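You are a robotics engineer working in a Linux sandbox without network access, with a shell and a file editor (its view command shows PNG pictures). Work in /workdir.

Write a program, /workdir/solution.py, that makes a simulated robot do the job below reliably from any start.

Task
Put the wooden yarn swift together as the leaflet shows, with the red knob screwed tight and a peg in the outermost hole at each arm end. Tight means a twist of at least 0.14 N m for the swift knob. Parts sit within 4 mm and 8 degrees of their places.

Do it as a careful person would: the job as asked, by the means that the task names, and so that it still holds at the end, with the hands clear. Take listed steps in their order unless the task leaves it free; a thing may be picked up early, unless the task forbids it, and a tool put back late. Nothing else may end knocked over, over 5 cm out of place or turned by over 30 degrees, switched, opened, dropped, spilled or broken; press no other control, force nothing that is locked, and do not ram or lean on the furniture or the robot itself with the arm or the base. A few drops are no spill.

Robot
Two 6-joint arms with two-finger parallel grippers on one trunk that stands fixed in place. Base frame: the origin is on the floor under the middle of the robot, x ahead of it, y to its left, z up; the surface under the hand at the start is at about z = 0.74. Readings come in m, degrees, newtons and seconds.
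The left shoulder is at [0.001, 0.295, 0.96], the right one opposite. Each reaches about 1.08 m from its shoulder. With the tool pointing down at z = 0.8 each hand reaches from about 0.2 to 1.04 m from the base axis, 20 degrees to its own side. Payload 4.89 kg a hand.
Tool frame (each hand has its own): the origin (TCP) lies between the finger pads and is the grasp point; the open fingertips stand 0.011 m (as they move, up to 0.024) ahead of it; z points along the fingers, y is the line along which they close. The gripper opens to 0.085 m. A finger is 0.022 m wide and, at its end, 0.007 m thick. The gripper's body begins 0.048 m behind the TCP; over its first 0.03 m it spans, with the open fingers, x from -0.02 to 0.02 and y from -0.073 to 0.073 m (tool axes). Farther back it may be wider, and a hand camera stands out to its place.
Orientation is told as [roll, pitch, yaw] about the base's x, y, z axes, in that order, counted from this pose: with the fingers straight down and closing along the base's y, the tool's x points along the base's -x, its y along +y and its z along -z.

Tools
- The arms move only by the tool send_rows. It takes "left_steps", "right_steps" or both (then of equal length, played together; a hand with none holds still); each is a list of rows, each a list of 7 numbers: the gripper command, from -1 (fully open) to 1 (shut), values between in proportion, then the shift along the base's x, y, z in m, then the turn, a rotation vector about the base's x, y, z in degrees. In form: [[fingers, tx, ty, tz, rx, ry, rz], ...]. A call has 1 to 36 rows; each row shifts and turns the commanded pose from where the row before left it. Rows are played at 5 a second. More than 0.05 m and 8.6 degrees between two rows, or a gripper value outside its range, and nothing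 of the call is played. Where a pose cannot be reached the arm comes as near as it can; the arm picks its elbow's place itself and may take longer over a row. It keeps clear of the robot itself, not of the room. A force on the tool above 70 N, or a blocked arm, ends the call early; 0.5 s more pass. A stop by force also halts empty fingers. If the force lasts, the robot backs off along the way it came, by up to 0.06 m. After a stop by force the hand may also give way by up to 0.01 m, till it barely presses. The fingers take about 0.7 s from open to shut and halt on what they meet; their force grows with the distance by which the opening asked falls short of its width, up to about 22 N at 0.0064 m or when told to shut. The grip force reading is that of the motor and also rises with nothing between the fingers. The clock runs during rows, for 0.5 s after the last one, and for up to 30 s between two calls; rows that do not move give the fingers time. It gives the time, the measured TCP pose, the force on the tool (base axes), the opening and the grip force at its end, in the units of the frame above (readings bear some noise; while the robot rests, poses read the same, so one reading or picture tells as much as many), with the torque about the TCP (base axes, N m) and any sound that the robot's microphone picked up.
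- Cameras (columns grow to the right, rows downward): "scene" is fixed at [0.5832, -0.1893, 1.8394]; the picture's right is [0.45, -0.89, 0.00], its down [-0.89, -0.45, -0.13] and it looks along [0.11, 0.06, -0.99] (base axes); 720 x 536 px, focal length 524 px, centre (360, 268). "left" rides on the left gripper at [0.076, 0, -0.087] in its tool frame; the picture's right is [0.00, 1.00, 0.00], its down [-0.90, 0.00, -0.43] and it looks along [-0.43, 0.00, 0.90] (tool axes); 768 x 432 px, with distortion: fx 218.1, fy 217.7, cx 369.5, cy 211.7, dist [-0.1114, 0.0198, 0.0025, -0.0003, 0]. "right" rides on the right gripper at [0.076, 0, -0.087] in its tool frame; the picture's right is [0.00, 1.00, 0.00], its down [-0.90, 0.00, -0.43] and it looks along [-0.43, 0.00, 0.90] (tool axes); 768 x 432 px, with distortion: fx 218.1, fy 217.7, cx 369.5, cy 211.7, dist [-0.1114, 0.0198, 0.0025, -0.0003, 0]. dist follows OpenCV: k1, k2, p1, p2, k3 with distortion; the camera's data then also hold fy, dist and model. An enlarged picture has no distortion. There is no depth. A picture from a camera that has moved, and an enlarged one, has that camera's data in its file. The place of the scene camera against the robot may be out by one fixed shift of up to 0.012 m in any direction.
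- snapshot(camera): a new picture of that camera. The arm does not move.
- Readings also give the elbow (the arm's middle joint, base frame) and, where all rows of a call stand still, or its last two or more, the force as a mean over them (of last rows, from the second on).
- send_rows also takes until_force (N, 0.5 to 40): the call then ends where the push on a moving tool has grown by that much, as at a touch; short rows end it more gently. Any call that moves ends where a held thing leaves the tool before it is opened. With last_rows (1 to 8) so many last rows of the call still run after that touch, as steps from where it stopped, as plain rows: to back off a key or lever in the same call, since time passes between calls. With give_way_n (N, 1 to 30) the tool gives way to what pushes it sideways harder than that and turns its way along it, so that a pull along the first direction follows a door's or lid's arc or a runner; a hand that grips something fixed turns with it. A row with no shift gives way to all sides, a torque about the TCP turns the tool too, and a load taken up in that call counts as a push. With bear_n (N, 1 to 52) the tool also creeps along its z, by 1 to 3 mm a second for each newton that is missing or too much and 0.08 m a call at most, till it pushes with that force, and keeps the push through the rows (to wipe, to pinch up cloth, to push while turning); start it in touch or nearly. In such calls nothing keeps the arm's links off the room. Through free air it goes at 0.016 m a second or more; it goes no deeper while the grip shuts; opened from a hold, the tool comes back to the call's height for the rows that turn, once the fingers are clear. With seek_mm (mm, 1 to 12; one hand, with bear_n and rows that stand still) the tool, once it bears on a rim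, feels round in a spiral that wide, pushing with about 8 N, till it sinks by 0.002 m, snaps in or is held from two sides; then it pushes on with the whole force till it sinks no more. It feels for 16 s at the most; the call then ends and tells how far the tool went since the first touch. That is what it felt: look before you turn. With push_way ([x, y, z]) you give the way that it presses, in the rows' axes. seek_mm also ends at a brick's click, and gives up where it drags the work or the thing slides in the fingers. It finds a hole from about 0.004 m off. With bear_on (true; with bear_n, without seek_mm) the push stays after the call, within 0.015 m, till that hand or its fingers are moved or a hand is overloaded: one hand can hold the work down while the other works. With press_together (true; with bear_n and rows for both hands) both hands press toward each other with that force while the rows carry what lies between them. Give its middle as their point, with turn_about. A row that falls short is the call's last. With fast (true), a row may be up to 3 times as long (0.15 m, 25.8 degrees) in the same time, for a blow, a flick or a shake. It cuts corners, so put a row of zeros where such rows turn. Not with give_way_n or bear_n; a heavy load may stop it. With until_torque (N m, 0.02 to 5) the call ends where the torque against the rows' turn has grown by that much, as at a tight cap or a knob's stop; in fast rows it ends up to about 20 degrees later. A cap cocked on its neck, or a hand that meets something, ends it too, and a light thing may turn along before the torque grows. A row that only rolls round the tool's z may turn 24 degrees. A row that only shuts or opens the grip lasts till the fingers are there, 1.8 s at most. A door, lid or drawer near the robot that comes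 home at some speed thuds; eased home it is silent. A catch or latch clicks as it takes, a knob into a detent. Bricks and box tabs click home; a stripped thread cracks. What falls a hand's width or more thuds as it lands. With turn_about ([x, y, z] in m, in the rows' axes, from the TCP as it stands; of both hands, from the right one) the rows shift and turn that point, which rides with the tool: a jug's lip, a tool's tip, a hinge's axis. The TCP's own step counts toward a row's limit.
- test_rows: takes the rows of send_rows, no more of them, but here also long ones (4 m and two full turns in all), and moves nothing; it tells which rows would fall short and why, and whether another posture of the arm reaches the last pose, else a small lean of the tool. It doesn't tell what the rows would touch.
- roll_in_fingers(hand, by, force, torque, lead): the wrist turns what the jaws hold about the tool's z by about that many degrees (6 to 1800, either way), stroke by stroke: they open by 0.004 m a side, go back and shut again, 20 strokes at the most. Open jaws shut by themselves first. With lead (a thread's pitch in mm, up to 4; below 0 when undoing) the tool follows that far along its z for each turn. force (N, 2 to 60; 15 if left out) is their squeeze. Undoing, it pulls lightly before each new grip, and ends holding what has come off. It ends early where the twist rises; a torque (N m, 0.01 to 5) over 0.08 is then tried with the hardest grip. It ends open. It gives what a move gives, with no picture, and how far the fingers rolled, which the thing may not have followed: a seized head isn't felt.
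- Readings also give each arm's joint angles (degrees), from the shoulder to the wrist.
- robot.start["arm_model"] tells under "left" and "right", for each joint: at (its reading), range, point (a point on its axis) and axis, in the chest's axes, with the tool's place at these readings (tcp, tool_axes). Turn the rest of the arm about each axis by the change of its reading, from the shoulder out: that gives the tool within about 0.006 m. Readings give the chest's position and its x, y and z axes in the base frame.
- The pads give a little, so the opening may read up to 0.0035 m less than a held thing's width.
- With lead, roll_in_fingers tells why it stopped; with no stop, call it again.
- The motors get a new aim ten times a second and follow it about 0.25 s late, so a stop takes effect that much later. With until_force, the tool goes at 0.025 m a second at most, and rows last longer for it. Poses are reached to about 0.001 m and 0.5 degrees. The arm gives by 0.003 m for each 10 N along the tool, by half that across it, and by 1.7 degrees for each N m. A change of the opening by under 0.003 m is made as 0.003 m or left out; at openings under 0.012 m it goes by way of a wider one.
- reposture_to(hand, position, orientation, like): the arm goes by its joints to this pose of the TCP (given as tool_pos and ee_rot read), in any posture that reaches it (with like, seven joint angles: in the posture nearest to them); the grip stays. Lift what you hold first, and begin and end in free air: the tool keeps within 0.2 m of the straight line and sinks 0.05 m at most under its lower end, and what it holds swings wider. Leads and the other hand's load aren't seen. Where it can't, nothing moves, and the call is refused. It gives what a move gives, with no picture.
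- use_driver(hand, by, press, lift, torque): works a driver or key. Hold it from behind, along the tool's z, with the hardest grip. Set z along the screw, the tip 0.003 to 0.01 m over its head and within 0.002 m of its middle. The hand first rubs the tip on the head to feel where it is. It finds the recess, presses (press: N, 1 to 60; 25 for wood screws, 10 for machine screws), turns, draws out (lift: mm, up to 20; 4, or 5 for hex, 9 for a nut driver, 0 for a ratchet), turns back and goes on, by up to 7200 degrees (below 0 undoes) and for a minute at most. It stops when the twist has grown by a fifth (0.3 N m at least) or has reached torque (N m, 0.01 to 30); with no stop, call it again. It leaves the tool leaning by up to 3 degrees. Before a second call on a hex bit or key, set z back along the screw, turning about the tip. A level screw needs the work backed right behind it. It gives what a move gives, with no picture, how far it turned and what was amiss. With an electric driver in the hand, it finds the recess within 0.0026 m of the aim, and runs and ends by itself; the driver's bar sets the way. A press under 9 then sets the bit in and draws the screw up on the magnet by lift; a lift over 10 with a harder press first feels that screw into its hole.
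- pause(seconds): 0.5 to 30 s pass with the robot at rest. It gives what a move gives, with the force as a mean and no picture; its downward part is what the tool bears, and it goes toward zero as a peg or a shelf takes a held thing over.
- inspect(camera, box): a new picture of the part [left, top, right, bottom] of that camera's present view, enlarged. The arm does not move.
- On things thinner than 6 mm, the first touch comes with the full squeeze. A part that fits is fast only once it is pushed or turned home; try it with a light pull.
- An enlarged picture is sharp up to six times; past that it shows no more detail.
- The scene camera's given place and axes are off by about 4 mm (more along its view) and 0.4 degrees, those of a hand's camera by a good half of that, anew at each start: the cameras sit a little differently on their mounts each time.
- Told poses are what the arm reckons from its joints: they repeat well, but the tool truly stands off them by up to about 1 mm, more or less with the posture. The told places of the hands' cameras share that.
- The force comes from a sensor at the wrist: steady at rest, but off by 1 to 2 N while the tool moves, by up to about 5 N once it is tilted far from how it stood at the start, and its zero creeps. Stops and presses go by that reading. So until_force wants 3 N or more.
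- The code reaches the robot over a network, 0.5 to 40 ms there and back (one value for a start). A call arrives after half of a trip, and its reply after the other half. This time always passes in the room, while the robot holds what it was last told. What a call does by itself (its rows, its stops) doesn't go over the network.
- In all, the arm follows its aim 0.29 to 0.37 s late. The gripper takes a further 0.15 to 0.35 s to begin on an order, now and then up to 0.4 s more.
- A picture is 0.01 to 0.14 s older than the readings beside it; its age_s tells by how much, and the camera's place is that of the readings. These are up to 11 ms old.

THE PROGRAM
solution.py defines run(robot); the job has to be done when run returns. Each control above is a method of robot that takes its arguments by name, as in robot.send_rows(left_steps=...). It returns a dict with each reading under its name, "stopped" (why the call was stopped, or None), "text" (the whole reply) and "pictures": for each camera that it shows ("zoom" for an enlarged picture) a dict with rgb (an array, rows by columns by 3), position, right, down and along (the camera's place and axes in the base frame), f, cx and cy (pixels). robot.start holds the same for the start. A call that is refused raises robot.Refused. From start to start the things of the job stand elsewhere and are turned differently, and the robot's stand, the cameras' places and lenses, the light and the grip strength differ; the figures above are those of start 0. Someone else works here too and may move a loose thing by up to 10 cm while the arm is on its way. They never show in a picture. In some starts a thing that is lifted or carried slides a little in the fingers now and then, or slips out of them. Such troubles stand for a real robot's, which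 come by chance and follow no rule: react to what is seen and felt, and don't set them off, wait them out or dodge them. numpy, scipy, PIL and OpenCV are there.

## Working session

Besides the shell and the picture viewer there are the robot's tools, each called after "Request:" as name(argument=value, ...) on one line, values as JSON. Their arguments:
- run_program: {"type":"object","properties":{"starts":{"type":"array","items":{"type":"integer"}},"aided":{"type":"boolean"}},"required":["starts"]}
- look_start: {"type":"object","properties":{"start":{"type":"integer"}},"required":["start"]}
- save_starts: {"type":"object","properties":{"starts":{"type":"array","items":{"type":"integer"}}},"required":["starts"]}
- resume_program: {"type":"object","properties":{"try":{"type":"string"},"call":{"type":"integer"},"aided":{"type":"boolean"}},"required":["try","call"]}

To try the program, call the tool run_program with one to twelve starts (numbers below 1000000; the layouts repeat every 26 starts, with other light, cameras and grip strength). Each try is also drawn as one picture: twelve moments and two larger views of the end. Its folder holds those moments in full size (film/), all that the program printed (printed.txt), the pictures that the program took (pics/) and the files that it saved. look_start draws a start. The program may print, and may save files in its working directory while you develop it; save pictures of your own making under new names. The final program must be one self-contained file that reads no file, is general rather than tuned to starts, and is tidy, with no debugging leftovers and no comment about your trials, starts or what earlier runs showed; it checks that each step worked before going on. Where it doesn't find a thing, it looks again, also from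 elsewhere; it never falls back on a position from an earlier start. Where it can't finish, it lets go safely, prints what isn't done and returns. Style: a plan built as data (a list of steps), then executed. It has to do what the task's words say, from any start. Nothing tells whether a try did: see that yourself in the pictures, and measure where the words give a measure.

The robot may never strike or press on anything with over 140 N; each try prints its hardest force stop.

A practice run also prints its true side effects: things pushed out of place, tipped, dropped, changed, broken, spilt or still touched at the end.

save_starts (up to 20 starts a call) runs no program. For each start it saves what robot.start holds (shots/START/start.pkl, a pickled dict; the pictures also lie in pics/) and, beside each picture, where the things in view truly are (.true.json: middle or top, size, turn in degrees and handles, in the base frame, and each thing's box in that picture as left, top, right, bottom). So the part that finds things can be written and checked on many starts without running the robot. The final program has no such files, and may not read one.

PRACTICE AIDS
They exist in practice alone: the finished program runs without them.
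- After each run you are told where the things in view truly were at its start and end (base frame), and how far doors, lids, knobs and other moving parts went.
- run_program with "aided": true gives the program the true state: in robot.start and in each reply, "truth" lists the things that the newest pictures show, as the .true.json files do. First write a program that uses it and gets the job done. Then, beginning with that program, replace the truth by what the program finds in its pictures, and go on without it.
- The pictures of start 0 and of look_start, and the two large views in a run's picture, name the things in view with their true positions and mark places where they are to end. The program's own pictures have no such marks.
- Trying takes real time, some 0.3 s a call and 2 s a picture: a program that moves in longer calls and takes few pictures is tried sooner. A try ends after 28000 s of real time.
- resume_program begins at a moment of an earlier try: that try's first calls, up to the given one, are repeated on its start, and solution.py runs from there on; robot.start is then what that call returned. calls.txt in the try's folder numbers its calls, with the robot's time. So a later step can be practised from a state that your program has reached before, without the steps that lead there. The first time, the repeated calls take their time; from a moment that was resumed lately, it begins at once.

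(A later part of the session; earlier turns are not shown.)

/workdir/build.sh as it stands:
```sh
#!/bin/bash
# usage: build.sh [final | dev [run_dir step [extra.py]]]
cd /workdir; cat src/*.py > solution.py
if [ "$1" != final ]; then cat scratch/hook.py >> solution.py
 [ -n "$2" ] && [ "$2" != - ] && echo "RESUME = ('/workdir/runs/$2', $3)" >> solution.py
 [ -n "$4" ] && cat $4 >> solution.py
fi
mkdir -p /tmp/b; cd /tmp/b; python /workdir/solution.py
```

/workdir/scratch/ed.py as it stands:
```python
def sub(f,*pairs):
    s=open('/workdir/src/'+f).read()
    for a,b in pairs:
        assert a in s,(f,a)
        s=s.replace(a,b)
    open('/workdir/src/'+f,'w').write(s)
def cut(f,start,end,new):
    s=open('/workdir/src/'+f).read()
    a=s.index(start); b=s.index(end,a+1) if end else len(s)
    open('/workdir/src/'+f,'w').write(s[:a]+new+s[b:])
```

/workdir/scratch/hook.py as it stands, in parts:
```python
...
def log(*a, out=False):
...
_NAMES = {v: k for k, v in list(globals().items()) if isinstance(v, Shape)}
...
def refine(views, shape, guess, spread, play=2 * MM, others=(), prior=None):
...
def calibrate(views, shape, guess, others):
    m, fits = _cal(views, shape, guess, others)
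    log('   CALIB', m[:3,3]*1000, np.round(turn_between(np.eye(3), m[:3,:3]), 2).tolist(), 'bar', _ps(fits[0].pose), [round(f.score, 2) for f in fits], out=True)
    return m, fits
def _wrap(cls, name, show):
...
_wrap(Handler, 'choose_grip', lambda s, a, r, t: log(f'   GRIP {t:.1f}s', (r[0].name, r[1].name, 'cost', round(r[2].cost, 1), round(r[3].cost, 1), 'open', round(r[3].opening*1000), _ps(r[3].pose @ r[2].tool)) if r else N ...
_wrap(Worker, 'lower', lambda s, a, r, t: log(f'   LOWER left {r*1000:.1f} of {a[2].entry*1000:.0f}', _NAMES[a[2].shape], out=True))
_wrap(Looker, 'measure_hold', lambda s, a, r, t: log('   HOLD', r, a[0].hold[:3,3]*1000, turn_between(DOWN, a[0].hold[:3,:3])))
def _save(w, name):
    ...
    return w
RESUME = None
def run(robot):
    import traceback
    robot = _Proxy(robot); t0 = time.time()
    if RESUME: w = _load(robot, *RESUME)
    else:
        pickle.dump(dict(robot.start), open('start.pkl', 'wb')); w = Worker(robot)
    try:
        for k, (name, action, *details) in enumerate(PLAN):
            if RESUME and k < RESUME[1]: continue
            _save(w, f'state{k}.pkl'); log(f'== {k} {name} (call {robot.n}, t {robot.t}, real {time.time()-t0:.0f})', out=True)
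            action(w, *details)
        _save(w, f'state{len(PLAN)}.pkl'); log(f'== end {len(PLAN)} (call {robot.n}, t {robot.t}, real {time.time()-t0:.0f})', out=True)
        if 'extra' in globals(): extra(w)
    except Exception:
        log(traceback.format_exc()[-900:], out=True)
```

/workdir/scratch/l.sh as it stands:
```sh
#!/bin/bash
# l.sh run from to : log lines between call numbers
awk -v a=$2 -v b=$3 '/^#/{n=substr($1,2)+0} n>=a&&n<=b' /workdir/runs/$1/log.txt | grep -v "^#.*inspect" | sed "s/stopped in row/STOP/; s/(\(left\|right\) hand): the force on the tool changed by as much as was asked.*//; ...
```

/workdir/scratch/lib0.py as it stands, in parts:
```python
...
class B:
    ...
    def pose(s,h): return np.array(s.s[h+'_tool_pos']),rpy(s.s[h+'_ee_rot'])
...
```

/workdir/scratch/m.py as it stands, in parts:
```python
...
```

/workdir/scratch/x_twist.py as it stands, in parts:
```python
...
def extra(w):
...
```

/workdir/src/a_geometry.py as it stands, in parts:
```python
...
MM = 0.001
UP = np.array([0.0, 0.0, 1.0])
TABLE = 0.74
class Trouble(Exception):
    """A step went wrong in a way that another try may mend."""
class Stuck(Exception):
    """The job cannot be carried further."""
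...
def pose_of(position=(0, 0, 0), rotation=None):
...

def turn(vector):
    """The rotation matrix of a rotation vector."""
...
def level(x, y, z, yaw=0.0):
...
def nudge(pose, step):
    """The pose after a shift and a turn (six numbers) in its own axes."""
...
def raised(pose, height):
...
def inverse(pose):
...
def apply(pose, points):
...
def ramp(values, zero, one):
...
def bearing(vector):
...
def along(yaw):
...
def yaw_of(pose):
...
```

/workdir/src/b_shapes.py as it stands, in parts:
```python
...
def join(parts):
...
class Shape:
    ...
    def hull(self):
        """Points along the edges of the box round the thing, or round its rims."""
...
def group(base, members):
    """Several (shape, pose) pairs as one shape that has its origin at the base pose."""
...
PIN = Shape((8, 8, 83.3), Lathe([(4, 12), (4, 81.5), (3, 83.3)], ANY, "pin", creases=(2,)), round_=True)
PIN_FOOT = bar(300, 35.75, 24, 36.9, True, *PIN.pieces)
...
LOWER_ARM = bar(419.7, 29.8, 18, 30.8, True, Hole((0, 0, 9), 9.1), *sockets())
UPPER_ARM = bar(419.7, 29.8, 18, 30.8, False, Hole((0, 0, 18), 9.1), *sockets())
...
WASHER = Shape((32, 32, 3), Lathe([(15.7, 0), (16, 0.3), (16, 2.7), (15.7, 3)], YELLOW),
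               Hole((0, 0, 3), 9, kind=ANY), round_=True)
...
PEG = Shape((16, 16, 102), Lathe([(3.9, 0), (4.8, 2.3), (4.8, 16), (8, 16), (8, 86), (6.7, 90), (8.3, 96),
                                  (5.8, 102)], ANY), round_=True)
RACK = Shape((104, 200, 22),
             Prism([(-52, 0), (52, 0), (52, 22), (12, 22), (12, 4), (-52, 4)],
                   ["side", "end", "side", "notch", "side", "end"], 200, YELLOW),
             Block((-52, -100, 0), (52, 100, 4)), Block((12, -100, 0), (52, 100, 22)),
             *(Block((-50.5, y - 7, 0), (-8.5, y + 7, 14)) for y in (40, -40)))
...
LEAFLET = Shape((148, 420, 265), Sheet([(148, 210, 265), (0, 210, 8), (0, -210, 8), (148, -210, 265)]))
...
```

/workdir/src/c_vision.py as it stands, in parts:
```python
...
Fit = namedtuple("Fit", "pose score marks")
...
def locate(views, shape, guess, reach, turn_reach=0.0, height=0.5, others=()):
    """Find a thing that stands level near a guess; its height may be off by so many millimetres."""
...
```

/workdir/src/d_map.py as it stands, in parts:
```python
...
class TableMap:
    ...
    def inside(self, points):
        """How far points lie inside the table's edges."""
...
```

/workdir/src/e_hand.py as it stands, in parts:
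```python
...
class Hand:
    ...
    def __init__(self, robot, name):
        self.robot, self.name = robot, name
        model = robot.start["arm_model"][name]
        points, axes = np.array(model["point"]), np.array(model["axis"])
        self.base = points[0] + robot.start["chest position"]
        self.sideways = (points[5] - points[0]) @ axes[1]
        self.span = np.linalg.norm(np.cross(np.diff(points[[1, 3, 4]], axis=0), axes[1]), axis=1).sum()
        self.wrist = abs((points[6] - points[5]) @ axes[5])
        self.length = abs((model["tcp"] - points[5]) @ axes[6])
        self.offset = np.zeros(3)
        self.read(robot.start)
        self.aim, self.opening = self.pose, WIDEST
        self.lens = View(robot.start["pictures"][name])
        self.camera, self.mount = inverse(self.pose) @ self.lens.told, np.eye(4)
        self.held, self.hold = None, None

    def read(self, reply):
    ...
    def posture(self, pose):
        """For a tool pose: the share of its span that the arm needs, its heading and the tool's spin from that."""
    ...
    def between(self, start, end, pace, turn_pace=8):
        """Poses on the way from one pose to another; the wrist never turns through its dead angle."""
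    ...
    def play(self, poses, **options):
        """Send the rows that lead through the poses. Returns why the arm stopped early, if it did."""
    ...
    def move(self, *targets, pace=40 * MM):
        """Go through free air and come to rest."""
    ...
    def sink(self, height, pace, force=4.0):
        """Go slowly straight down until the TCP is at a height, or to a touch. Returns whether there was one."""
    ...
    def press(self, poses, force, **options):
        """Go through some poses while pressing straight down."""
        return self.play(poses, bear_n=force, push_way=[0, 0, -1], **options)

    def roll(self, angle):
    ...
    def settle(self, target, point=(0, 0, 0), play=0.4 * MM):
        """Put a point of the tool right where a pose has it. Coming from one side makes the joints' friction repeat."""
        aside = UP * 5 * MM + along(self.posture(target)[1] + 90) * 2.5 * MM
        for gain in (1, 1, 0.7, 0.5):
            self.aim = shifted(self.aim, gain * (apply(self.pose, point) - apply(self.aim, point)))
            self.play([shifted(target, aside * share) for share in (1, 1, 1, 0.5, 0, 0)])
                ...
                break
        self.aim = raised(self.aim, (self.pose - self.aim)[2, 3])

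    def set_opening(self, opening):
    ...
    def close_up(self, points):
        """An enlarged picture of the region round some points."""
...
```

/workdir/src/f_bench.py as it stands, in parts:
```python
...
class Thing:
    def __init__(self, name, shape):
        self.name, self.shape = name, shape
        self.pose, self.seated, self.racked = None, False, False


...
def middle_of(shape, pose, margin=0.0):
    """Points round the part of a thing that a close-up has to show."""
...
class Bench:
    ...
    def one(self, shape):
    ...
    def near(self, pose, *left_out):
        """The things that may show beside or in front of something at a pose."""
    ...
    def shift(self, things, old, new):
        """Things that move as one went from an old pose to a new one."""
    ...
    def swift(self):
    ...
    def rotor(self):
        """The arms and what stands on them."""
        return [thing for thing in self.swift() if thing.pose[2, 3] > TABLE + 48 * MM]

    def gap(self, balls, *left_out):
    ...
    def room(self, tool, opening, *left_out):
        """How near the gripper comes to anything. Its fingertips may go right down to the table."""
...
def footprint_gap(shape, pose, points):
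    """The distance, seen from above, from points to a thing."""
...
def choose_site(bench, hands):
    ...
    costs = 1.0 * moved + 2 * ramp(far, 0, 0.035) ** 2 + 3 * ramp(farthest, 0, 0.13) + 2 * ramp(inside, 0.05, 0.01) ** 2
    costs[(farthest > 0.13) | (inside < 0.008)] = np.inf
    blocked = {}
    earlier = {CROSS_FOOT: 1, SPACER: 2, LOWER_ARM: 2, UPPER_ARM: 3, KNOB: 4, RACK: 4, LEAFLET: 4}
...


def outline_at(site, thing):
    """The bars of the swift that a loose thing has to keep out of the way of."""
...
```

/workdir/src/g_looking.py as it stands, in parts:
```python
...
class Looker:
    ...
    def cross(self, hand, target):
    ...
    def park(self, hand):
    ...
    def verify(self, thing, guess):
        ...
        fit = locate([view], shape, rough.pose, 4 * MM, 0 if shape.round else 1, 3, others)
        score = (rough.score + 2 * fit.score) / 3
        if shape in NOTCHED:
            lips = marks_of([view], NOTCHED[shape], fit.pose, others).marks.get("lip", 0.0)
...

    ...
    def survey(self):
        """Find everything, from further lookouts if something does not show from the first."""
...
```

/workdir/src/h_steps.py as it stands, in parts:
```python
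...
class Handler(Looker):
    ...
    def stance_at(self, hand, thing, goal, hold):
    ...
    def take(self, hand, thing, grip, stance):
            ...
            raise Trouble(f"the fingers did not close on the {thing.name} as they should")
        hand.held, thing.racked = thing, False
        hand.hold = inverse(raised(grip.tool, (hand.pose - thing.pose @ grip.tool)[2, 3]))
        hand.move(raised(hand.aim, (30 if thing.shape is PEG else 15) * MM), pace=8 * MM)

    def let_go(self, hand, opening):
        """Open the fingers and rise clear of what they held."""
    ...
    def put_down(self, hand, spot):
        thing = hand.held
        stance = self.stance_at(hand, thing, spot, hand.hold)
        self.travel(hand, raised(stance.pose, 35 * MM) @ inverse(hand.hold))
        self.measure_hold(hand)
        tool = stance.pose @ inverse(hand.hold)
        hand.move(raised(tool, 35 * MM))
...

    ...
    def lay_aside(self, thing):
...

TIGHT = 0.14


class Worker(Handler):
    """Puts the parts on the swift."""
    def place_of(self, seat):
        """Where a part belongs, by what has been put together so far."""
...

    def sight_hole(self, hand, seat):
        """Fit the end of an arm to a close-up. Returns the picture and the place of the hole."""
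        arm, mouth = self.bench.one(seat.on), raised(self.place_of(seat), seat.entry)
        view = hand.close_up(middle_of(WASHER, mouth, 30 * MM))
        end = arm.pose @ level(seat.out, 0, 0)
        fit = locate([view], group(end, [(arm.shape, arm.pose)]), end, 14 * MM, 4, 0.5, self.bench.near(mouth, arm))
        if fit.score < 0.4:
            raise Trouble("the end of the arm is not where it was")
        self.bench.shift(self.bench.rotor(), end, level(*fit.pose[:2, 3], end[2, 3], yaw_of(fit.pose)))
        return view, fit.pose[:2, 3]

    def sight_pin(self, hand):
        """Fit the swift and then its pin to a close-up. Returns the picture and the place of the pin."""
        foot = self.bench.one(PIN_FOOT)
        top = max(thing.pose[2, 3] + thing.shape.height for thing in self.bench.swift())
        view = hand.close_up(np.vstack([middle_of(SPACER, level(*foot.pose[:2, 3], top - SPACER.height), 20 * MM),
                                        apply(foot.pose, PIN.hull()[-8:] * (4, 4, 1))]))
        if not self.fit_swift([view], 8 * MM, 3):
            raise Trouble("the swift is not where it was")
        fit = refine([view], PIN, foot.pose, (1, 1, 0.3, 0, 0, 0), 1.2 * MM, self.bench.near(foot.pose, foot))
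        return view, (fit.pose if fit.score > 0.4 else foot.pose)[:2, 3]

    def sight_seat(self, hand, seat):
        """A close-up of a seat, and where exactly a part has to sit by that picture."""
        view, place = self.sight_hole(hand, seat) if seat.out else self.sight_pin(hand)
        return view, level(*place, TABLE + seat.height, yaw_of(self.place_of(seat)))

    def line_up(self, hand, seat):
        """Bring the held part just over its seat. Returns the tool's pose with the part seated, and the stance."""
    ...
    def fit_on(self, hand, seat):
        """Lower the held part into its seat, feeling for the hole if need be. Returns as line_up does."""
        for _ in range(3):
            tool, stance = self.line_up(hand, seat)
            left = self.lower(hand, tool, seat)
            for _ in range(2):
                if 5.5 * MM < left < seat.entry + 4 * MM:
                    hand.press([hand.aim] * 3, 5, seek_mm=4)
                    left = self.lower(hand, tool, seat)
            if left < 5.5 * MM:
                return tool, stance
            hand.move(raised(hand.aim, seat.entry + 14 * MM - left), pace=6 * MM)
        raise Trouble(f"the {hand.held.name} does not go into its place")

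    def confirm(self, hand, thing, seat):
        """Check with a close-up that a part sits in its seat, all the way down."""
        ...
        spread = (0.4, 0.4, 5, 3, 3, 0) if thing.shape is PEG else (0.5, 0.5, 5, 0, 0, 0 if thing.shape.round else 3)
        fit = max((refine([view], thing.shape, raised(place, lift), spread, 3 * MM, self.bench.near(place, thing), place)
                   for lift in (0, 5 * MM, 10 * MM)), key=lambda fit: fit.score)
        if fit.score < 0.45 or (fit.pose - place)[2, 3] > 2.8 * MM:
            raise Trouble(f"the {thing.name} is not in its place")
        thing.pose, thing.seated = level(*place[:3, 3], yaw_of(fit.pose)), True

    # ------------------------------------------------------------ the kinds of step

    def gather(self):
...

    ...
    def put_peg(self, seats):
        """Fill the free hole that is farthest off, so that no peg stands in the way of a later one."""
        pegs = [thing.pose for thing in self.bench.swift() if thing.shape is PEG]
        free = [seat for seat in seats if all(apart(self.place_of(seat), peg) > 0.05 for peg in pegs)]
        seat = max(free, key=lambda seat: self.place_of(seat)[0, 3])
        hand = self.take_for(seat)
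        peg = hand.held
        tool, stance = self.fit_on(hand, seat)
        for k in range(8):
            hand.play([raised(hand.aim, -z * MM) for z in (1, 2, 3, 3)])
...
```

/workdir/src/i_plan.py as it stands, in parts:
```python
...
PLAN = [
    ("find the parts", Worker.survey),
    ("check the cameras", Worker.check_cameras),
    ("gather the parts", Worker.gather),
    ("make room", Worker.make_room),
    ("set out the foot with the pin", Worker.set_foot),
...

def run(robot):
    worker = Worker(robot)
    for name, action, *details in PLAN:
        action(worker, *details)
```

```bash
cd /workdir; cat > scratch/e1.py <<'E'
exec(open('/workdir/scratch/ed.py').read())
sub('e_hand.py',
('''        self.held, self.hold = None, None
''','''        self.held, self.hold, self.idle_push = None, None, 0.0
'''),
('''        return self.play(poses, bear_n=force, push_way=[0, 0, -1], **options)
''','''        return self.play(poses, bear_n=max(1.0, float(force + self.idle_push)), push_way=[0, 0, -1], **options)
'''),
('''        self.aim = raised(self.aim, (self.pose - self.aim)[2, 3])
''','''        self.aim, self.idle_push = raised(self.aim, (self.pose - self.aim)[2, 3]), self.push
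'''))
sub('f_bench.py',
('''        self.pose, self.seated, self.racked = None, False, False
''','''        self.pose, self.taken_from, self.seated, self.racked = None, None, False, False
'''),
('''    costs[(farthest > 0.13) | (inside < 0.008)] = np.inf
''','''    costs += ramp(np.min([bench.map.inside(points).min(1) for _, points in bars[2:]], 0), 0.04, -0.04)
    costs[(farthest > 0.13) | (inside < 0.008)] = np.inf
'''))
sub('h_steps.py',
('''        hand.held, thing.racked = thing, False
''','''        hand.held, thing.taken_from, thing.racked = thing, thing.pose, False
'''),
('''        stance = self.stance_at(hand, thing, spot, hand.hold)
        self.travel''','''        stance = self.stance_at(hand, thing, spot, hand.hold)
        if stance.pose is None:
            raise Trouble(f"the {thing.name} cannot be put down there")
        self.travel'''),
('''    # ------------------------------------------------------------ the kinds of step
''','''    def twist_in(self, hand, tool):
        """Work a peg into its tight hole by twisting it to and fro: a push hard enough by itself would tip the swift.

        The arm sags under the push, so the peg is leant outward to suit. Returns whether it went all the way in.
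        """
        peg = hand.aim @ hand.hold
        outward = along(bearing((peg - self.bench.one(PIN_FOOT).pose)[:3, 3]))
        leant = pose_of(peg[:3, 3], turn(np.cross(UP, outward) * 3) @ peg[:3, :3]) @ inverse(hand.hold)
        hand.press(hand.between(hand.aim, leant, MM, 0.5), 6)
        for _ in range(8):
            before = hand.pose[2, 3]
            strokes = [hand.aim @ hand.hold @ level(0, 0, 0, yaw) @ inverse(hand.hold)
                       for yaw in (5, 10, 15, 10, 5, 0, -5, -10, -15, -10, -5, 0) * 3]
            hand.press([pose if hand.posture(pose)[0] < 0.996 and self.bench.room(pose, hand.width, hand.held) > 3 * MM
                        else hand.aim for pose in strokes], 6)
            if before - hand.pose[2, 3] < 0.5 * MM:
                break
        return (hand.pose - tool)[2, 3] < -3 * MM

    def free_hands(self):
        """Draw the hands out of the work and put what they hold back where it came from."""
        for hand in self.hands:
            if hand.held:
                hand.move(raised(hand.aim, max(0.0, TABLE + PIN.height + 15 * MM - (hand.aim @ hand.hold)[2, 3])), pace=6 * MM)
                self.put_down(hand, hand.held.taken_from)
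            else:
                hand.set_opening(max(hand.opening, hand.width + 10 * MM))

    def recover(self):
        """After some trouble: free the hands, see where everything is now and clear the site again."""
        self.free_hands()
        self.survey()
        for thing in self.bench.things:
            if self.bench.swift() and not thing.seated and not thing.racked and thing.shape not in (RACK, LEAFLET):
                gap = min(footprint_gap(*bar, apply(thing.pose, thing.shape.hull())).min() for bar in outline_at(self.site, thing))
                if gap < 10 * MM:
                    self.lay_aside(thing)

    def carry_out(self, action, details):
        """Do one step of the plan; after trouble, recover and try again."""
        for attempt in range(TRIES):
            try:
                if attempt:
                    self.recover()
                return action(self, *details)
            except (Trouble, self.robot.Refused) as trouble:
                print(f"Trouble: {trouble}")
        raise Stuck("one step kept going wrong")

    def stand_down(self):
        self.free_hands()
        for hand in self.hands:
            self.park(hand)

    # ------------------------------------------------------------ the kinds of step
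'''),
('''TIGHT = 0.14
''','''TIGHT = 0.14
TRIES = 5
'''))
cut('h_steps.py','''        tool, stance = self.fit_on(hand, seat)
        for k in range(8):''',None,'''        for _ in range(3):
            tool, stance = self.line_up(hand, seat)
            hand.sink(tool[2, 3] - 5 * MM, 1.2 * MM, 3)
            if self.twist_in(hand, tool):
                hand.move(tool, pace=3 * MM)
                self.let_go(hand, stance.opening)
                return self.confirm(hand, peg, seat)
            hand.move(raised(tool, seat.entry + 14 * MM), pace=4 * MM)
        raise Trouble("the peg does not go into its hole")
''')
cut('i_plan.py','def run(robot):',None,'''def run(robot):
    worker = Worker(robot)
    for index, (_, action, *details) in enumerate(PLAN):
        try:
            worker.carry_out(action, details)
        except Stuck as reason:
            print(f"Giving up: {reason}. Not done: " + "; ".join(name for name, *_ in PLAN[index:]))
            break
    else:
        print("The swift is together.")
    worker.stand_down()
''')
s=open('/workdir/scratch/hook.py').read()
s=s.replace("            action(w, *details)\n","            w.carry_out(action, details)\n")
s=s.replace("        if 'extra' in globals(): extra(w)\n","        if 'extra' in globals(): extra(w)\n        else: w.stand_down()\n")
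s=s.replace("RESUME = None\n",'''_print = print
def print(*a, **k):
    if a and isinstance(a[0], str) and a[0].startswith('Trouble') and 'file' not in k: _print(*a, file=_LOG, flush=True)
    _print(*a, **k)
_rec = Worker.recover
def _recover(self):
    _save(self, f'staterec{self.robot.n}.pkl'); log(f'== RECOVER call {self.robot.n} t {self.robot.t}', out=True); _rec(self)
Worker.recover = _recover
_wrap(Worker, 'twist_in', lambda s, a, r, t: log(f'   TWIST {r} left {(a[0].pose - a[1])[2,3]*1000:.1f}', out=True))
_wrap(Worker, 'wrench', lambda s, a, r, t: log(f'   WRENCH {r:.2f}', out=True))
RESUME = None
''')
s=s.replace("log(f'   LOWER left {r*1000:.1f} of {a[2].entry*1000:.0f}', _NAMES[a[2].shape], out=True)","log(f'   LOWER left {r*1000:.1f} of {a[2].entry*1000:.0f}', _NAMES[a[2].shape], out=r > 0.0055)")
s=s.replace("[round(f.score, 2) for f in fits], out=True)","[round(f.score, 2) for f in fits])")
s=s.replace("log(f'== {k} {name} (call {robot.n}, t {robot.t}, real {time.time()-t0:.0f})', out=True)","log(f'== {k} {name} (call {robot.n}, t {robot.t}, real {time.time()-t0:.0f})')")
s=s.replace("log(traceback.format_exc()[-900:], out=True)","log(traceback.format_exc()); log(f'FAILED in step {k} call {robot.n}:', traceback.format_exc().strip().split('\\n')[-1], out=True)")
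open('/workdir/scratch/hook.py','w').write(s)
E
python scratch/e1.py && ./build.sh dev 032_start4 13
```

```text
(no output)
```

Request:
resume_program(try="runs/032_start4", call=253)

```text
start 4: the program ran to its end; ended at 913 s after 90 calls; force stops 0; side effects: none; picture: runs/037_start4/film.png
truly, at the start (base frame, m): 
truly, at the end (base frame, m): swift foot with axle middle [0.755, -0.102, 0.781], turned 112.0 degrees; swift cross foot middle [0.754, -0.102, 0.752], turned 23.0 degrees; swift hub middle [0.755, -0.102, 0.775], turned -133.0 degrees; swift arm middle [0.754, -0.102, 0.798], turned -23.0 degrees; swift arm middle [0.754, -0.102, 0.798], turned 67.0 degrees; yarn peg middle [0.93, -0.174, 0.842], turned -35.0 degrees; yarn peg middle [0.829, 0.076, 0.835], turned -14.0 degrees; yarn peg middle [0.796, -0.516, 0.797], turned -100.0 degrees; yarn peg middle [0.787, -0.565, 0.797], turned -100.0 degrees; brass washer middle [0.755, -0.102, 0.809], turned -78.0 degrees; swift knob middle [0.755, -0.102, 0.824], turned 102.0 degrees; peg block middle [0.768, -0.486, 0.751], turned -100.0 degrees
   TWIST True left -13.1
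   TWIST True left -13.6
Trouble: the end of the arm is not where it was
== RECOVER call 298 t 770.8
Trouble: there is no way to move the peg
== RECOVER call 310 t 786.9
Trouble: there is no way to move the peg
== RECOVER call 321 t 827.4
Trouble: there is no way to move the peg
== RECOVER call 332 t 867.7
Trouble: there is no way to move the peg
FAILED in step 14 call 343: <run_path>.Stuck: one step kept going wrong
```

```bash
cd /workdir; scratch/l.sh 037_start4 253 312 200; python scratch/m.py 037_start4 4 480 $(ls runs/037_start4 | grep '^f0' | head -16 | cut -c2-4)
```

```text
#254 t653.6 r 15r d[59.7 -313.9 -27.1] -> [812.4 -413.8 864.1] [0.0, -9.9, -60.5] w46.1 F[-0.1, 0.3, 0.8] T[-0.03, -0.02, 0.0] e78.0
 TEXT 
 fit1 PEG #255 [813. -415.6 746.6] yaw -10.3 sl 0.0 d[-0.6 0.8 0.6] score 0.97 body:0.97
#256 t655.6 r 6r d[0.6 -1.8 -9.1] -> [812.9 -415.3 854.6] [0.0, -9.9, -60.5] w30.1 F[0.0, 0.1, 0.8] T[0.0, 0.0, 0.01] e78.4
#257 t658.2 r 10r d[0. 0. -34.6] uf5 -> [813.5 -415.7 820. ] [0.0, -9.9, -60.5] w30.1 F[0.5, 0.1, 1.4] T[0.01, 0.06, -0.01] e79.5
#258 t659.9 r 1r d[0. 0. 0.] -> [813.5 -415.7 820. ] [0.0, -9.9, -60.5] w15.7 F[0.2, 0.1, 1.5] T[0.01, 0.02, 0.0] e79.5
#259 t661.7 r 6r d[0. 0. 30.] -> [813.5 -415.8 849.6] [0.0, -9.9, -60.5] w15.7 F[0.3, 0.1, 0.0] T[-0.03, 0.01, -0.01] e78.4
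#260 t665.4 r 15r d[116.4 243.3 53. ] -> [929.2 -172.5 902.6] [0.0, -10.3, 7.1] w15.7 F[-0.2, 0.1, 0.3] T[-0.04, -0.02, -0.01] e39.2
 fit2 PEG #261 [930.1 -172.2 827.5] yaw 7.1 sl 1.5 d[0.2 0.2 -1. ] score 0.89 body:0.89
 fit3 PEG #261 [929.9 -172. 828.6] yaw 7.1 sl 0.2 d[-0.2 0.1 1. ] score 0.90 body:0.90
 HOLD True [12.8 0.3 72.9] [-0. 10. -0.]
 fit4 GROUP #262 [929.3 -172.2 788.9] yaw -22.5 sl 0.0 d[-0.2 0.2 0.1] score 1.00 end:1.00 side:1.00 sockets:1.00
#263 t667.1 r 3r d[-0.2 -0.1 -0. ] -> [929.2 -172.5 902.6] [0.0, -10.3, 7.1] w15.7 F[-0.1, 0.1, 0.1] T[-0.03, -0.01, -0.02] e39.3
#264 t669.0 r 6r d[-0.3 -0. -17.6] -> [929.3 -172.1 884.9] [0.0, -10.3, 7.1] w15.7 F[0.0, 0.3, 0.8] T[-0.06, 0.02, -0.01] e40.7
#265 t670.8 r 6r d[-0.4 -0.4 0.1] -> [928.4 -173.1 885. ] [0.0, -10.3, 7.1] w15.7 F[0.2, 0.5, 0.9] T[-0.09, 0.05, 0.0] e41.0
#266 t672.6 r 6r d[0.3 0.4 -0. ] -> [929.4 -173. 885.2] [0.0, -10.3, 7.1] w15.7 F[-0.2, 0.4, 0.5] T[-0.07, -0.01, -0.03] e40.6
#267 t674.5 r 6r d[-0.3 0.2 -0.1] -> [928.8 -172.3 884.3] [0.0, -10.3, 7.1] w15.7 F[0.3, 0.2, 0.3] T[-0.04, 0.06, -0.01] e40.9
#268 t678.3 r 21r d[0. 0. -24.3] uf3 -> [929.2 -172.3 869.1] [-0.1, -10.3, 7.1] w15.7 F[0.5, 0.5, 1.8] T[-0.1, 0.03, -0.02] STOP 16 
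#269 t680.3 r 7r d[3.6 -1.5 -0.1] {'bear_n': 6.3, 'push_way': [0, 0, -1]} -> [932.5 -174.4 865.5] [1.5, -7.5, 6.9] w15.7 F[-0.7, 0.4, 5.4] T[-0.05, -0.05, -0.01] e36.3
#270 t688.2 r 36r d[0. 0. 0.] {'bear_n': 6.3, 'push_way': [0, 0, -1]} -> [932.3 -173.6 857. ] [1.4, -7.4, 7.0] w15.7 F[-0.4, 0.9, 5.2] T[-0.02, 0.07, -0.05] e36.6
#271 t696.2 r 36r d[0. 0. 0.] {'bear_n': 6.3, 'push_way': [0, 0, -1]} -> [932.3 -173.9 851.8] [1.5, -7.5, 7.1] w15.7 F[0.0, 0.7, 6.9] T[0.02, 0.06, -0.07] e37.4
#272 t704.1 r 36r d[0. 0. 0.] {'bear_n': 6.3, 'push_way': [0, 0, -1]} -> [932.7 -174. 851.9] [1.4, -7.3, 6.8] w15.7 F[-0.4, 0.9, 6.2] T[-0.02, 0.04, -0.08] e36.8
 TWIST True left -13.1
#273 t706.1 r 7r d[-3.1 1.4 13.2] -> [929.5 -172. 862.8] [-0.2, -9.8, 7.6] w15.7 F[1.1, -0.1, 0.4] T[-0.06, -0.01, 0.0] e41.1
#274 t707.4 r 1r d[0. 0. 0.] -> [929.5 -172. 862.8] [-0.2, -9.7, 7.6] w30.4 F[0.0, 0.6, 0.1] T[-0.09, 0.01, -0.02] e41.1
#275 t709.4 r 7r d[0. 0. 45.] -> [929.7 -171.6 907.1] [-0.2, -9.7, 7.6] w30.4 F[-0.1, 0.5, 0.1] T[-0.08, -0.01, -0.03] e37.5
#276 t710.6 r 3r d[-0.5 -0.9 2.9] -> [929.2 -172.9 910.2] [0.3, -10.0, 7.5] w30.4 F[0.1, 0.8, 0.3] T[-0.13, 0.0, -0.04] e38.2
 fit5 GROUP #277 [928.8 -171.6 788.9] yaw -22.3 sl 0.0 d[0.6 0.1 0.1] score 1.00 end:1.00 side:1.00 sockets:1.00
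 fit6 PEG #277 [928.8 -171.7 790.1] yaw -22.3 sl 0.7 d[-0. -0.1 -0.9] score 0.94 body:0.94
 fit7 PEG #277 [928.8 -171.7 790.1] yaw -22.3 sl 0.7 d[-0. -0.1 -5.9] score 0.94 body:0.94
 fit8 PEG #277 [928.9 -171.7 791.2] yaw -22.3 sl 0.2 d[0.1 -0.1 -9.8] score 0.97 body:0.97
== 14 put in the second peg (call 277, t 710.6, real 150)
 GRIP 0.9s ('right', 'peg', 'cost', 0.8, (0.2), 'open', 30, '[804.1 -463.4 820. ] yaw 119.7 sl 10.0')
#278 t716.0 r 15r d[-125.2 -290.9 -45. ] -> [804.1 -464.1 864.8] [-0.1, -10.0, -60.3] w46.4 F[0.1, 0.5, 0.9] T[-0.06, 0.01, 0.0] e80.1
 fit9 PEG #279 [804.2 -465. 746.6] yaw -10.3 sl 0.0 d[-0.5 0.6 0.6] score 0.99 body:0.99
#280 t718.0 r 6r d[0.1 -0.9 -9.8] -> [804. -464.6 855.9] [0.0, -10.0, -60.3] w30.4 F[0.1, 0.5, 1.1] T[-0.05, 0.0, 0.0] e80.6
#281 t720.9 r 11r d[0. 0. -35.9] uf5 -> [804.1 -465. 818.9] [-0.1, -10.0, -60.3] w30.4 F[0.2, 0.3, 1.3] T[-0.02, 0.02, 0.01] e81.8
#282 t722.1 r 1r d[0. 0. 0.] -> [804.1 -465. 818.9] [0.2, -10.5, -60.3] w15.7 F[0.3, 0.4, 1.2] T[-0.04, 0.02, 0.0] e82.3
#283 t724.0 r 6r d[0. 0. 30.] -> [804. -464.9 849.3] [0.2, -10.5, -60.3] w15.7 F[0.0, 0.6, 0.3] T[-0.08, -0.02, -0.01] e81.3
#284 t730.5 r 27r d[21. 542. 51.9] -> [825.8 76.6 900.4] [0.4, -10.3, 27.5] w15.7 F[-0.3, -0.2, 0.3] T[0.02, -0.02, -0.01] e35.8
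 fit10 PEG #285 [825.4 77.5 827.8] yaw 27.6 sl 1.0 d[-1. -0.2 0.4] score 0.93 body:0.93
 fit11 PEG #285 [825.8 77.7 827.4] yaw 27.6 sl 0.5 d[0.4 0.2 -0.4] score 0.94 body:0.94
 HOLD True [13.2 0.3 71.7] [0. 10. -0.]
 fit12 GROUP #286 [825.9 76. 788.9] yaw 67.4 sl 0.0 d[0. 0.5 -0.1] score 1.00 end:1.00 side:1.00 sockets:0.99
#287 t732.2 r 3r d[1.3 -1. 0. ] -> [827.7 75.5 900.1] [0.4, -10.3, 27.5] w15.7 F[-0.3, 0.2, 0.3] T[-0.05, -0.02, -0.01] e35.3
#288 t734.1 r 6r d[-1.3 -0.1 -16.2] -> [826.2 75.3 883.9] [0.4, -10.3, 27.5] w15.7 F[0.0, 0.5, 0.7] T[-0.1, 0.02, 0.0] e37.4
#289 t738.3 r 21r d[0. 0. -25.] uf3 -> [825.9 75. 866.9] [0.4, -10.3, 27.5] w15.7 F[0.2, 0.1, 2.4] T[-0.04, 0.05, 0.0] STOP 18 
#290 t740.4 r 7r d[1.4 3.5 -0.1] {'bear_n': 6.7, 'push_way': [0, 0, -1]} -> [827.6 78.7 863.6] [-1.7, -8.0, 27.8] w15.7 F[-0.2, -1.0, 5.2] T[0.03, 0.03, 0.0] e32.6
#291 t748.2 r 36r d[0. 0. 0.] {'bear_n': 6.7, 'push_way': [0, 0, -1]} -> [827.3 78.1 854.9] [-1.6, -7.9, 27.7] w15.7 F[0.1, 0.0, 6.1] T[-0.14, 0.07, -0.02] e33.4
#292 t756.2 r 36r d[0. 0. -0.] {'bear_n': 6.7, 'push_way': [0, 0, -1]} -> [827.4 78.8 850.5] [-2.0, -7.9, 27.6] w15.7 F[-0.2, 0.4, 6.4] T[-0.14, 0.01, -0.04] e33.5
#293 t764.1 r 36r d[0. 0. 0.] {'bear_n': 6.7, 'push_way': [0, 0, -1]} -> [827.6 78.7 850.3] [-2.0, -7.9, 27.8] w15.7 F[-0.6, 0.0, 6.6] T[-0.16, 0.01, -0.05] e33.5
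 TWIST True left -13.6
#294 t766.1 r 7r d[-0.9 -2.7 13.4] -> [826.8 76.4 860.1] [-0.1, -9.9, 28.0] w15.7 F[0.1, 0.1, 0.1] T[-0.08, 0.03, 0.0] e38.0
#295 t767.6 r 4r d[-0.3 -0.3 3.8] -> [826.5 75.7 864.1] [0.0, -10.0, 28.0] w15.7 F[-0.1, -0.2, -0.4] T[-0.02, -0.02, 0.0] e38.1
#296 t768.8 r 1r d[0. 0. 0.] -> [826.5 75.7 864.1] [0.0, -10.1, 28.0] w30.4 F[0.0, 0.3, 0.2] T[-0.06, 0.03, -0.01] e38.1
#297 t770.8 r 7r d[0. 0. 45.] -> [826.3 76. 909.3] [0.0, -10.1, 28.0] w30.4 F[-0.2, 0.1, 0.1] T[-0.03, -0.02, -0.01] e34.3
 fit13 GROUP #298 [824.8 76.7 789. ] yaw 67.5 sl 0.0 d[0. 0.2 -0. ] score 0.36 end:0.00 side:0.52 sockets:0.56
Trouble: the end of the arm is not where it was
== RECOVER call 298 t 770.8
#299 t772.2 l 1r d[0. 0. 0.] -> [499.8 520.4 1051.7] [-0.1, 0.2, 0.3] w58.9 F[-0.4, 0.0, 0.0] T[0.0, -0.06, -0.02] e109.8
#300 t773.4 r 1r d[0. 0. 0.] -> [826.3 76. 909.2] [0.0, -10.0, 28.0] w40.3 F[0.1, -0.1, 0.2] T[-0.01, 0.02, 0.0] e34.3
#301 t779.0 r 23r d[-326.5 -756.1 141.1] -> [499.1 -680.3 1051.2] [0.1, -0.2, 0.1] w40.3 F[0.2, 0.1, 0.3] T[-0.01, 0.04, 0.01] e102.0
#302 t783.0 l 14r d[219.6 -380.2 46.2] -> [719.6 140.1 1097.5] [-0.1, -9.8, 0.2] w84.8 F[-0.2, -0.2, 0.7] T[0.02, 0.0, 0.01] e69.6
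#303 t786.9 r 12r d[220.4 279.8 46.7] -> [720.5 -400.2 1097.8] [0.2, -10.0, -0.2] w85.1 F[-0.1, 0.3, 0.5] T[-0.05, -0.01, 0.01] e81.3
#304 snapshot left 
#305 snapshot right 
 fit14 GROUP #304 [753.6 -101.6 740.5] yaw -67.6 sl 0.0 d[-0.4 0.1 0.5] score 0.72 body:0.82 end:0.79 lip:0.47 notch:0.83 side:0.77 sockets:0.63
 fit15 GROUP #304 [753.7 -101.2 740.6] yaw -67.6 sl 0.0 d[0. 0.4 0.6] score 0.69 body:0.85 end:0.59 lip:0.54 notch:0.81 side:0.71 sockets:0.62
 fit16 GROUP #304 [753.9 -102.5 740.5] yaw -67.7 sl 0.0 d[-0.1 0.1 0.5] score 0.70 body:0.41 end:0.90 lip:0.56 side:0.94
 fit17 RACK #305 [767.9 -483.9 740.1] yaw -10.5 sl 0.0 d[0.2 0.1 0.1] score 0.87 end:1.00 lip:0.57 notch:0.91 side:1.00
 fit18 RACK #306 [769.2 -483.7 739.9] yaw -10.4 sl 0.0 d[0.3 -0. -0.2] score 0.87 end:0.74 lip:0.79 notch:1.00 side:0.94
 fit19 PEG #304 [844.8 70. 740.1] yaw 28.0 sl 0.0 d[-0. 0.2 0.1] score 0.92 body:0.92
 fit20 PEG #307 [842.2 70.4 740.4] yaw 28.0 sl 0.0 d[0.6 -0.3 0.2] score 0.30 body:0.30
 fit21 PEG #305 [577.2 -758.9 740.3] yaw 0.0 sl 0.0 d[-1.7 -1.4 0.3] score 0.40 body:0.40
 fit22 PEG #308 [573.6 -759.6 740.5] yaw 0.0 sl 0.0 d[-0.2 -0.4 0.1] score 0.15 body:0.15
 fit23 PEG #305 [816.5 -528.8 740. ] yaw 0.0 sl 0.0 d[0.5 0.7 0. ] score 0.36 body:0.36
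 fit24 PEG #309 [812.6 -526.5 740. ] yaw 0.0 sl 0.0 d[0.1 -0.2 -0. ] score 0.38 body:0.38
 fit25 PEG #305 [805.1 -584.5 740. ] yaw 0.0 sl 0.0 d[-0.9 -1. 0. ] score 0.42 body:0.42
 fit26 PEG #310 [802.1 -580.1 740. ] yaw 0.0 sl 0.0 d[-0.1 0.4 -0. ] score 0.37 body:0.37
 GRIP 3.6s None
 GRIP 3.5s None
 GRIP 3.5s None
 GRIP 3.5s None
 GRIP 3.5s None
 GRIP 3.5s None
 GRIP 3.6s None
 GRIP 3.6s None
 GRIP 3.6s None
 GRIP 3.6s None
 GRIP 3.6s None
Trouble: there is no way to move the peg
== RECOVER call 310 t 786.9
#311 t823.2 l 1r d[0. 0. 0.] -> [719.7 140.3 1097.6] [-0.1, -9.8, 0.2] w84.8 F[-0.3, 0.2, 0.5] T[-0.04, -0.04, 0.01] e69.6
#312 t824.0 r 1r d[0. 0. 0.] -> [720.5 -400.1 1097.7] [0.2, -9.9, -0.1] w85.1 F[-0.2, 0.4, 0.6] T[-0.08, -0.02, -0.01] e81.3
```

View /workdir/scratch/a.png

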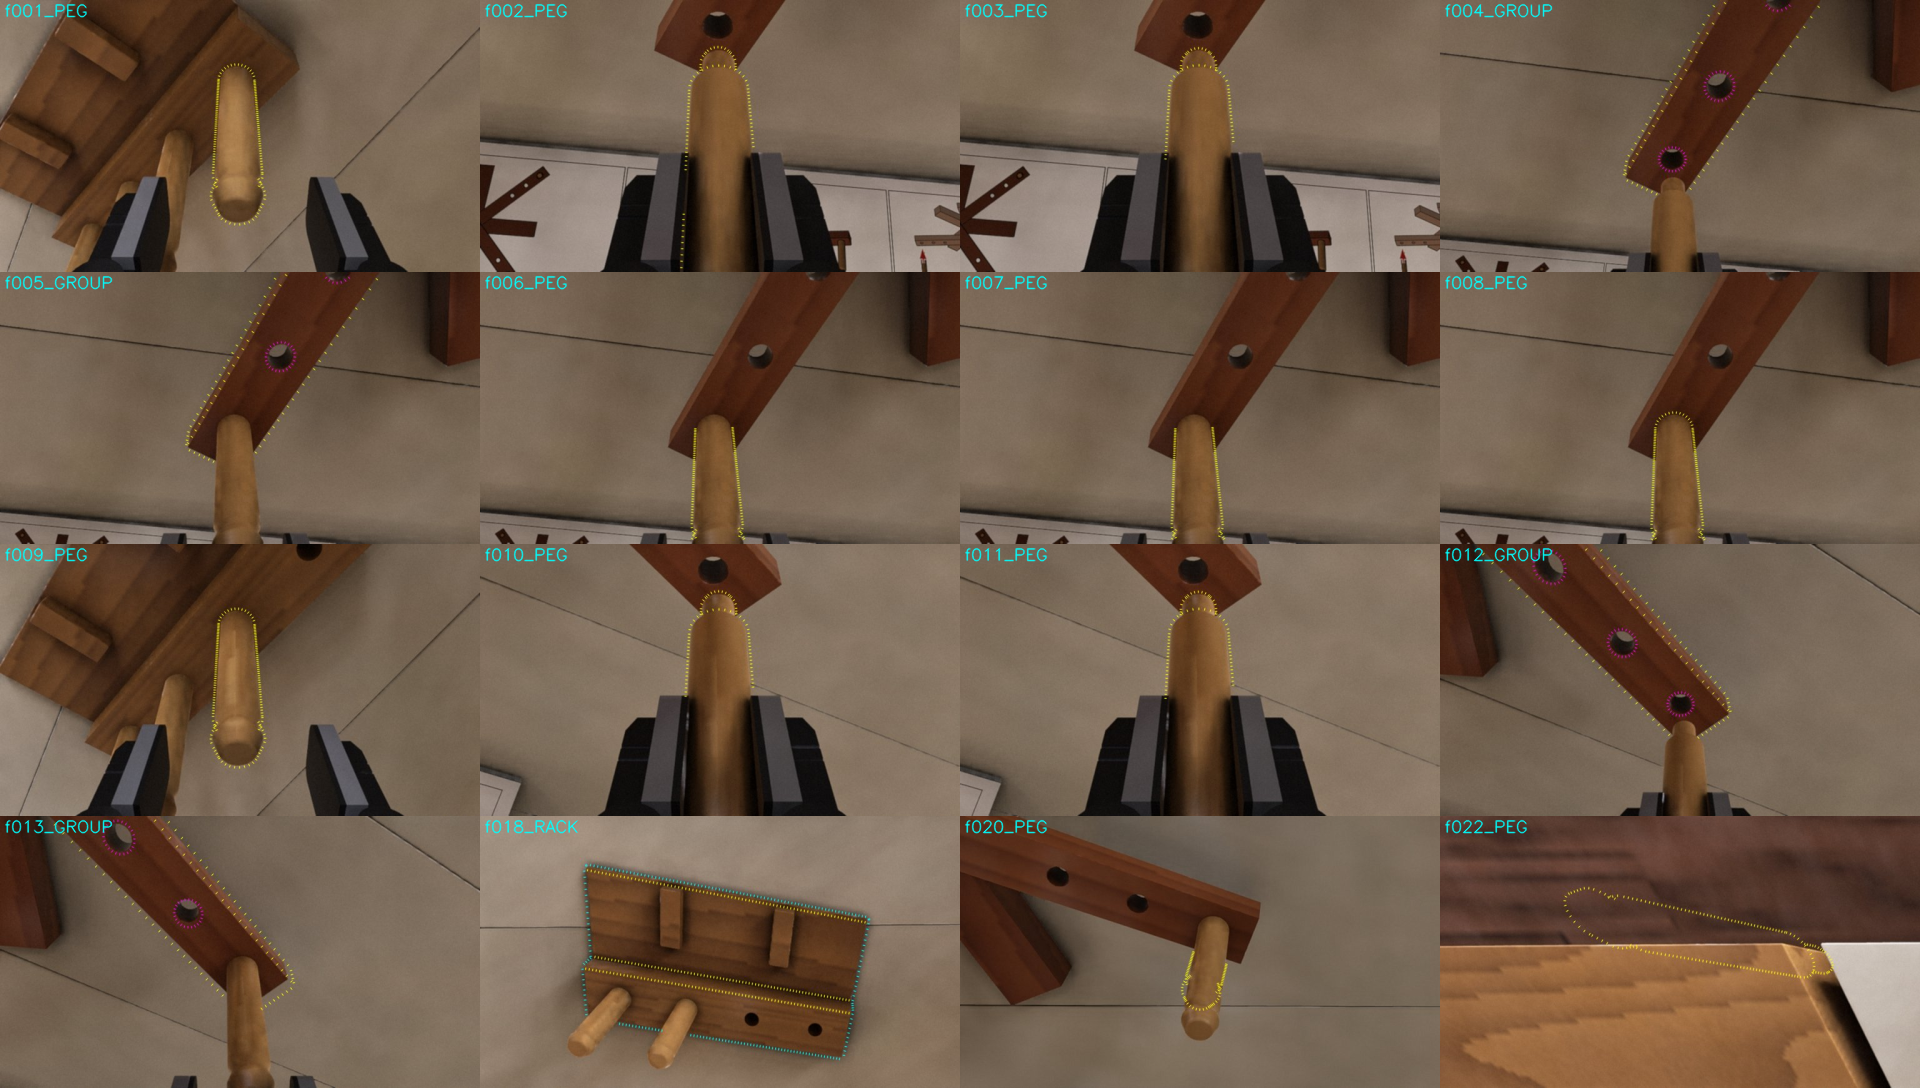

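```bash
cd /workdir; cat > scratch/e2.py <<'E'
exec(open('/workdir/scratch/ed.py').read())
sub('f_bench.py',
('''        """The arms and what stands on them."""
        return [thing for thing in self.swift() if thing.pose[2, 3] > TABLE + 48 * MM]
''','''        """The arms and the pegs in them."""
        return [thing for thing in self.swift() if thing.shape in (LOWER_ARM, UPPER_ARM, PEG)]
'''))
cut('h_steps.py','    def sight_hole(self','    def sight_pin(self','''    def sight_hole(self, hand, seat):
        """Fit the end of an arm, which may sag or rise, to a close-up. Returns the picture and the place of the hole."""
        arm, mouth = self.bench.one(seat.on), raised(self.place_of(seat), seat.entry)
        view = hand.close_up(middle_of(WASHER, mouth, 30 * MM))
        end, best = arm.pose @ level(seat.out, 0, 0), Fit(None, 0.0, {})
        for tilt in (0, 1.2, -1.2, 2.4, -2.4):
            guess = nudge(arm.pose, (0, 0, 0, 0, tilt, 0)) @ level(seat.out, 0, 0)
            fit = locate([view], group(end, [(arm.shape, arm.pose)]), guess, 14 * MM, 4, 2 if tilt else 0.5,
                         self.bench.near(mouth, arm))
            best = max(best, fit, key=lambda fit: fit.score)
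            if best.score > 0.85:
                break
        if best.score < 0.4:
            raise Trouble("the end of the arm is not where it was")
        self.bench.shift(self.bench.rotor(), end, level(*best.pose[:2, 3], end[2, 3], yaw_of(best.pose)))
        return view, best.pose[:3, 3] + UP * (TABLE + seat.height - end[2, 3])

''')
sub('h_steps.py',
('''    def sight_pin(self, hand):
''','''    def sight_pin(self, hand, seat):
'''),
('''        return view, (fit.pose if fit.score > 0.4 else foot.pose)[:2, 3]
''','''        return view, (*(fit.pose if fit.score > 0.4 else foot.pose)[:2, 3], TABLE + seat.height)
'''),
('''        view, place = self.sight_hole(hand, seat) if seat.out else self.sight_pin(hand)
        return view, level(*place, TABLE + seat.height, yaw_of(self.place_of(seat)))
''','''        view, place = (self.sight_hole if seat.out else self.sight_pin)(hand, seat)
        return view, level(*place, yaw_of(self.place_of(seat)))
'''),
('''        fit = max((refine([view], thing.shape, raised(place, lift), spread, 3 * MM, self.bench.near(place, thing), place)
''','''        sag = TABLE + seat.height - place[2, 3]
        others = [(shape, raised(pose, -sag)) for shape, pose in self.bench.near(place, thing)]
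        fit = max((refine([view], thing.shape, raised(place, lift), spread, 3 * MM, others, place)
'''),
('''        thing.pose, thing.seated = level(*place[:3, 3], yaw_of(fit.pose)), True
''','''        thing.pose, thing.seated = level(*place[:2, 3], TABLE + seat.height, yaw_of(fit.pose)), True
'''),
('''    def twist_in(self, hand, tool):
''','''    def twist_in(self, hand, seat):
'''),
('''        return (hand.pose - tool)[2, 3] < -3 * MM
''','''        return (hand.pose @ hand.hold)[2, 3] < TABLE + seat.height - 4 * MM
'''),
('''            if self.twist_in(hand, tool):
''','''            if self.twist_in(hand, seat):
'''),
('''        """Fill the free hole that is farthest off, so that no peg stands in the way of a later one."""
''','''        """Fill a hole: the one across from a lone peg, which balances the arms, or else the farthest."""
'''),
('''        seat = max(free, key=lambda seat: self.place_of(seat)[0, 3])
''','''        seat = max(free, key=lambda seat: self.place_of(seat)[0, 3] - sum(other.on is seat.on for other in free))
'''))
sub('g_looking.py',
('''        score = (rough.score + 2 * fit.score) / 3
''','''        score = min((rough.score + 2 * fit.score) / 3, fit.score + 0.1)
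'''))
s=open('/workdir/scratch/hook.py').read()
s=s.replace("left {(a[0].pose - a[1])[2,3]*1000:.1f}","left {((a[0].pose @ a[0].hold)[2,3]-0.791)*1000:.1f}")
open('/workdir/scratch/hook.py','w').write(s)
E
python scratch/e2.py && ./build.sh dev 032_start4 13
```

```text
(no output)
```

Request:
resume_program(try="runs/032_start4", call=253)

```text
start 4: the program ran to its end; ended at 905 s after 94 calls; force stops 0; side effects: none; picture: runs/038_start4/film.png
truly, at the start (base frame, m): 
truly, at the end (base frame, m): swift foot with axle middle [0.755, -0.102, 0.781], turned 113.0 degrees; swift cross foot middle [0.755, -0.102, 0.752], turned 23.0 degrees; swift hub middle [0.755, -0.102, 0.775], turned -133.0 degrees; swift arm middle [0.754, -0.101, 0.798], turned -23.0 degrees; swift arm middle [0.755, -0.102, 0.798], turned 67.0 degrees; yarn peg middle [0.93, -0.175, 0.842], turned -35.0 degrees; yarn peg middle [0.829, 0.074, 0.842], turned -15.0 degrees; yarn peg middle [0.681, -0.277, 0.842], turned -82.0 degrees; yarn peg middle [0.579, -0.028, 0.842], turned -2.0 degrees; brass washer middle [0.755, -0.102, 0.808], turned -78.0 degrees; swift knob middle [0.755, -0.102, 0.824], turned 102.0 degrees
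   TWIST True left -12.6
   TWIST True left -13.1
   TWIST True left -13.0
   TWIST True left -11.3
== end 17 (call 344, t 898.5, real 653)
```

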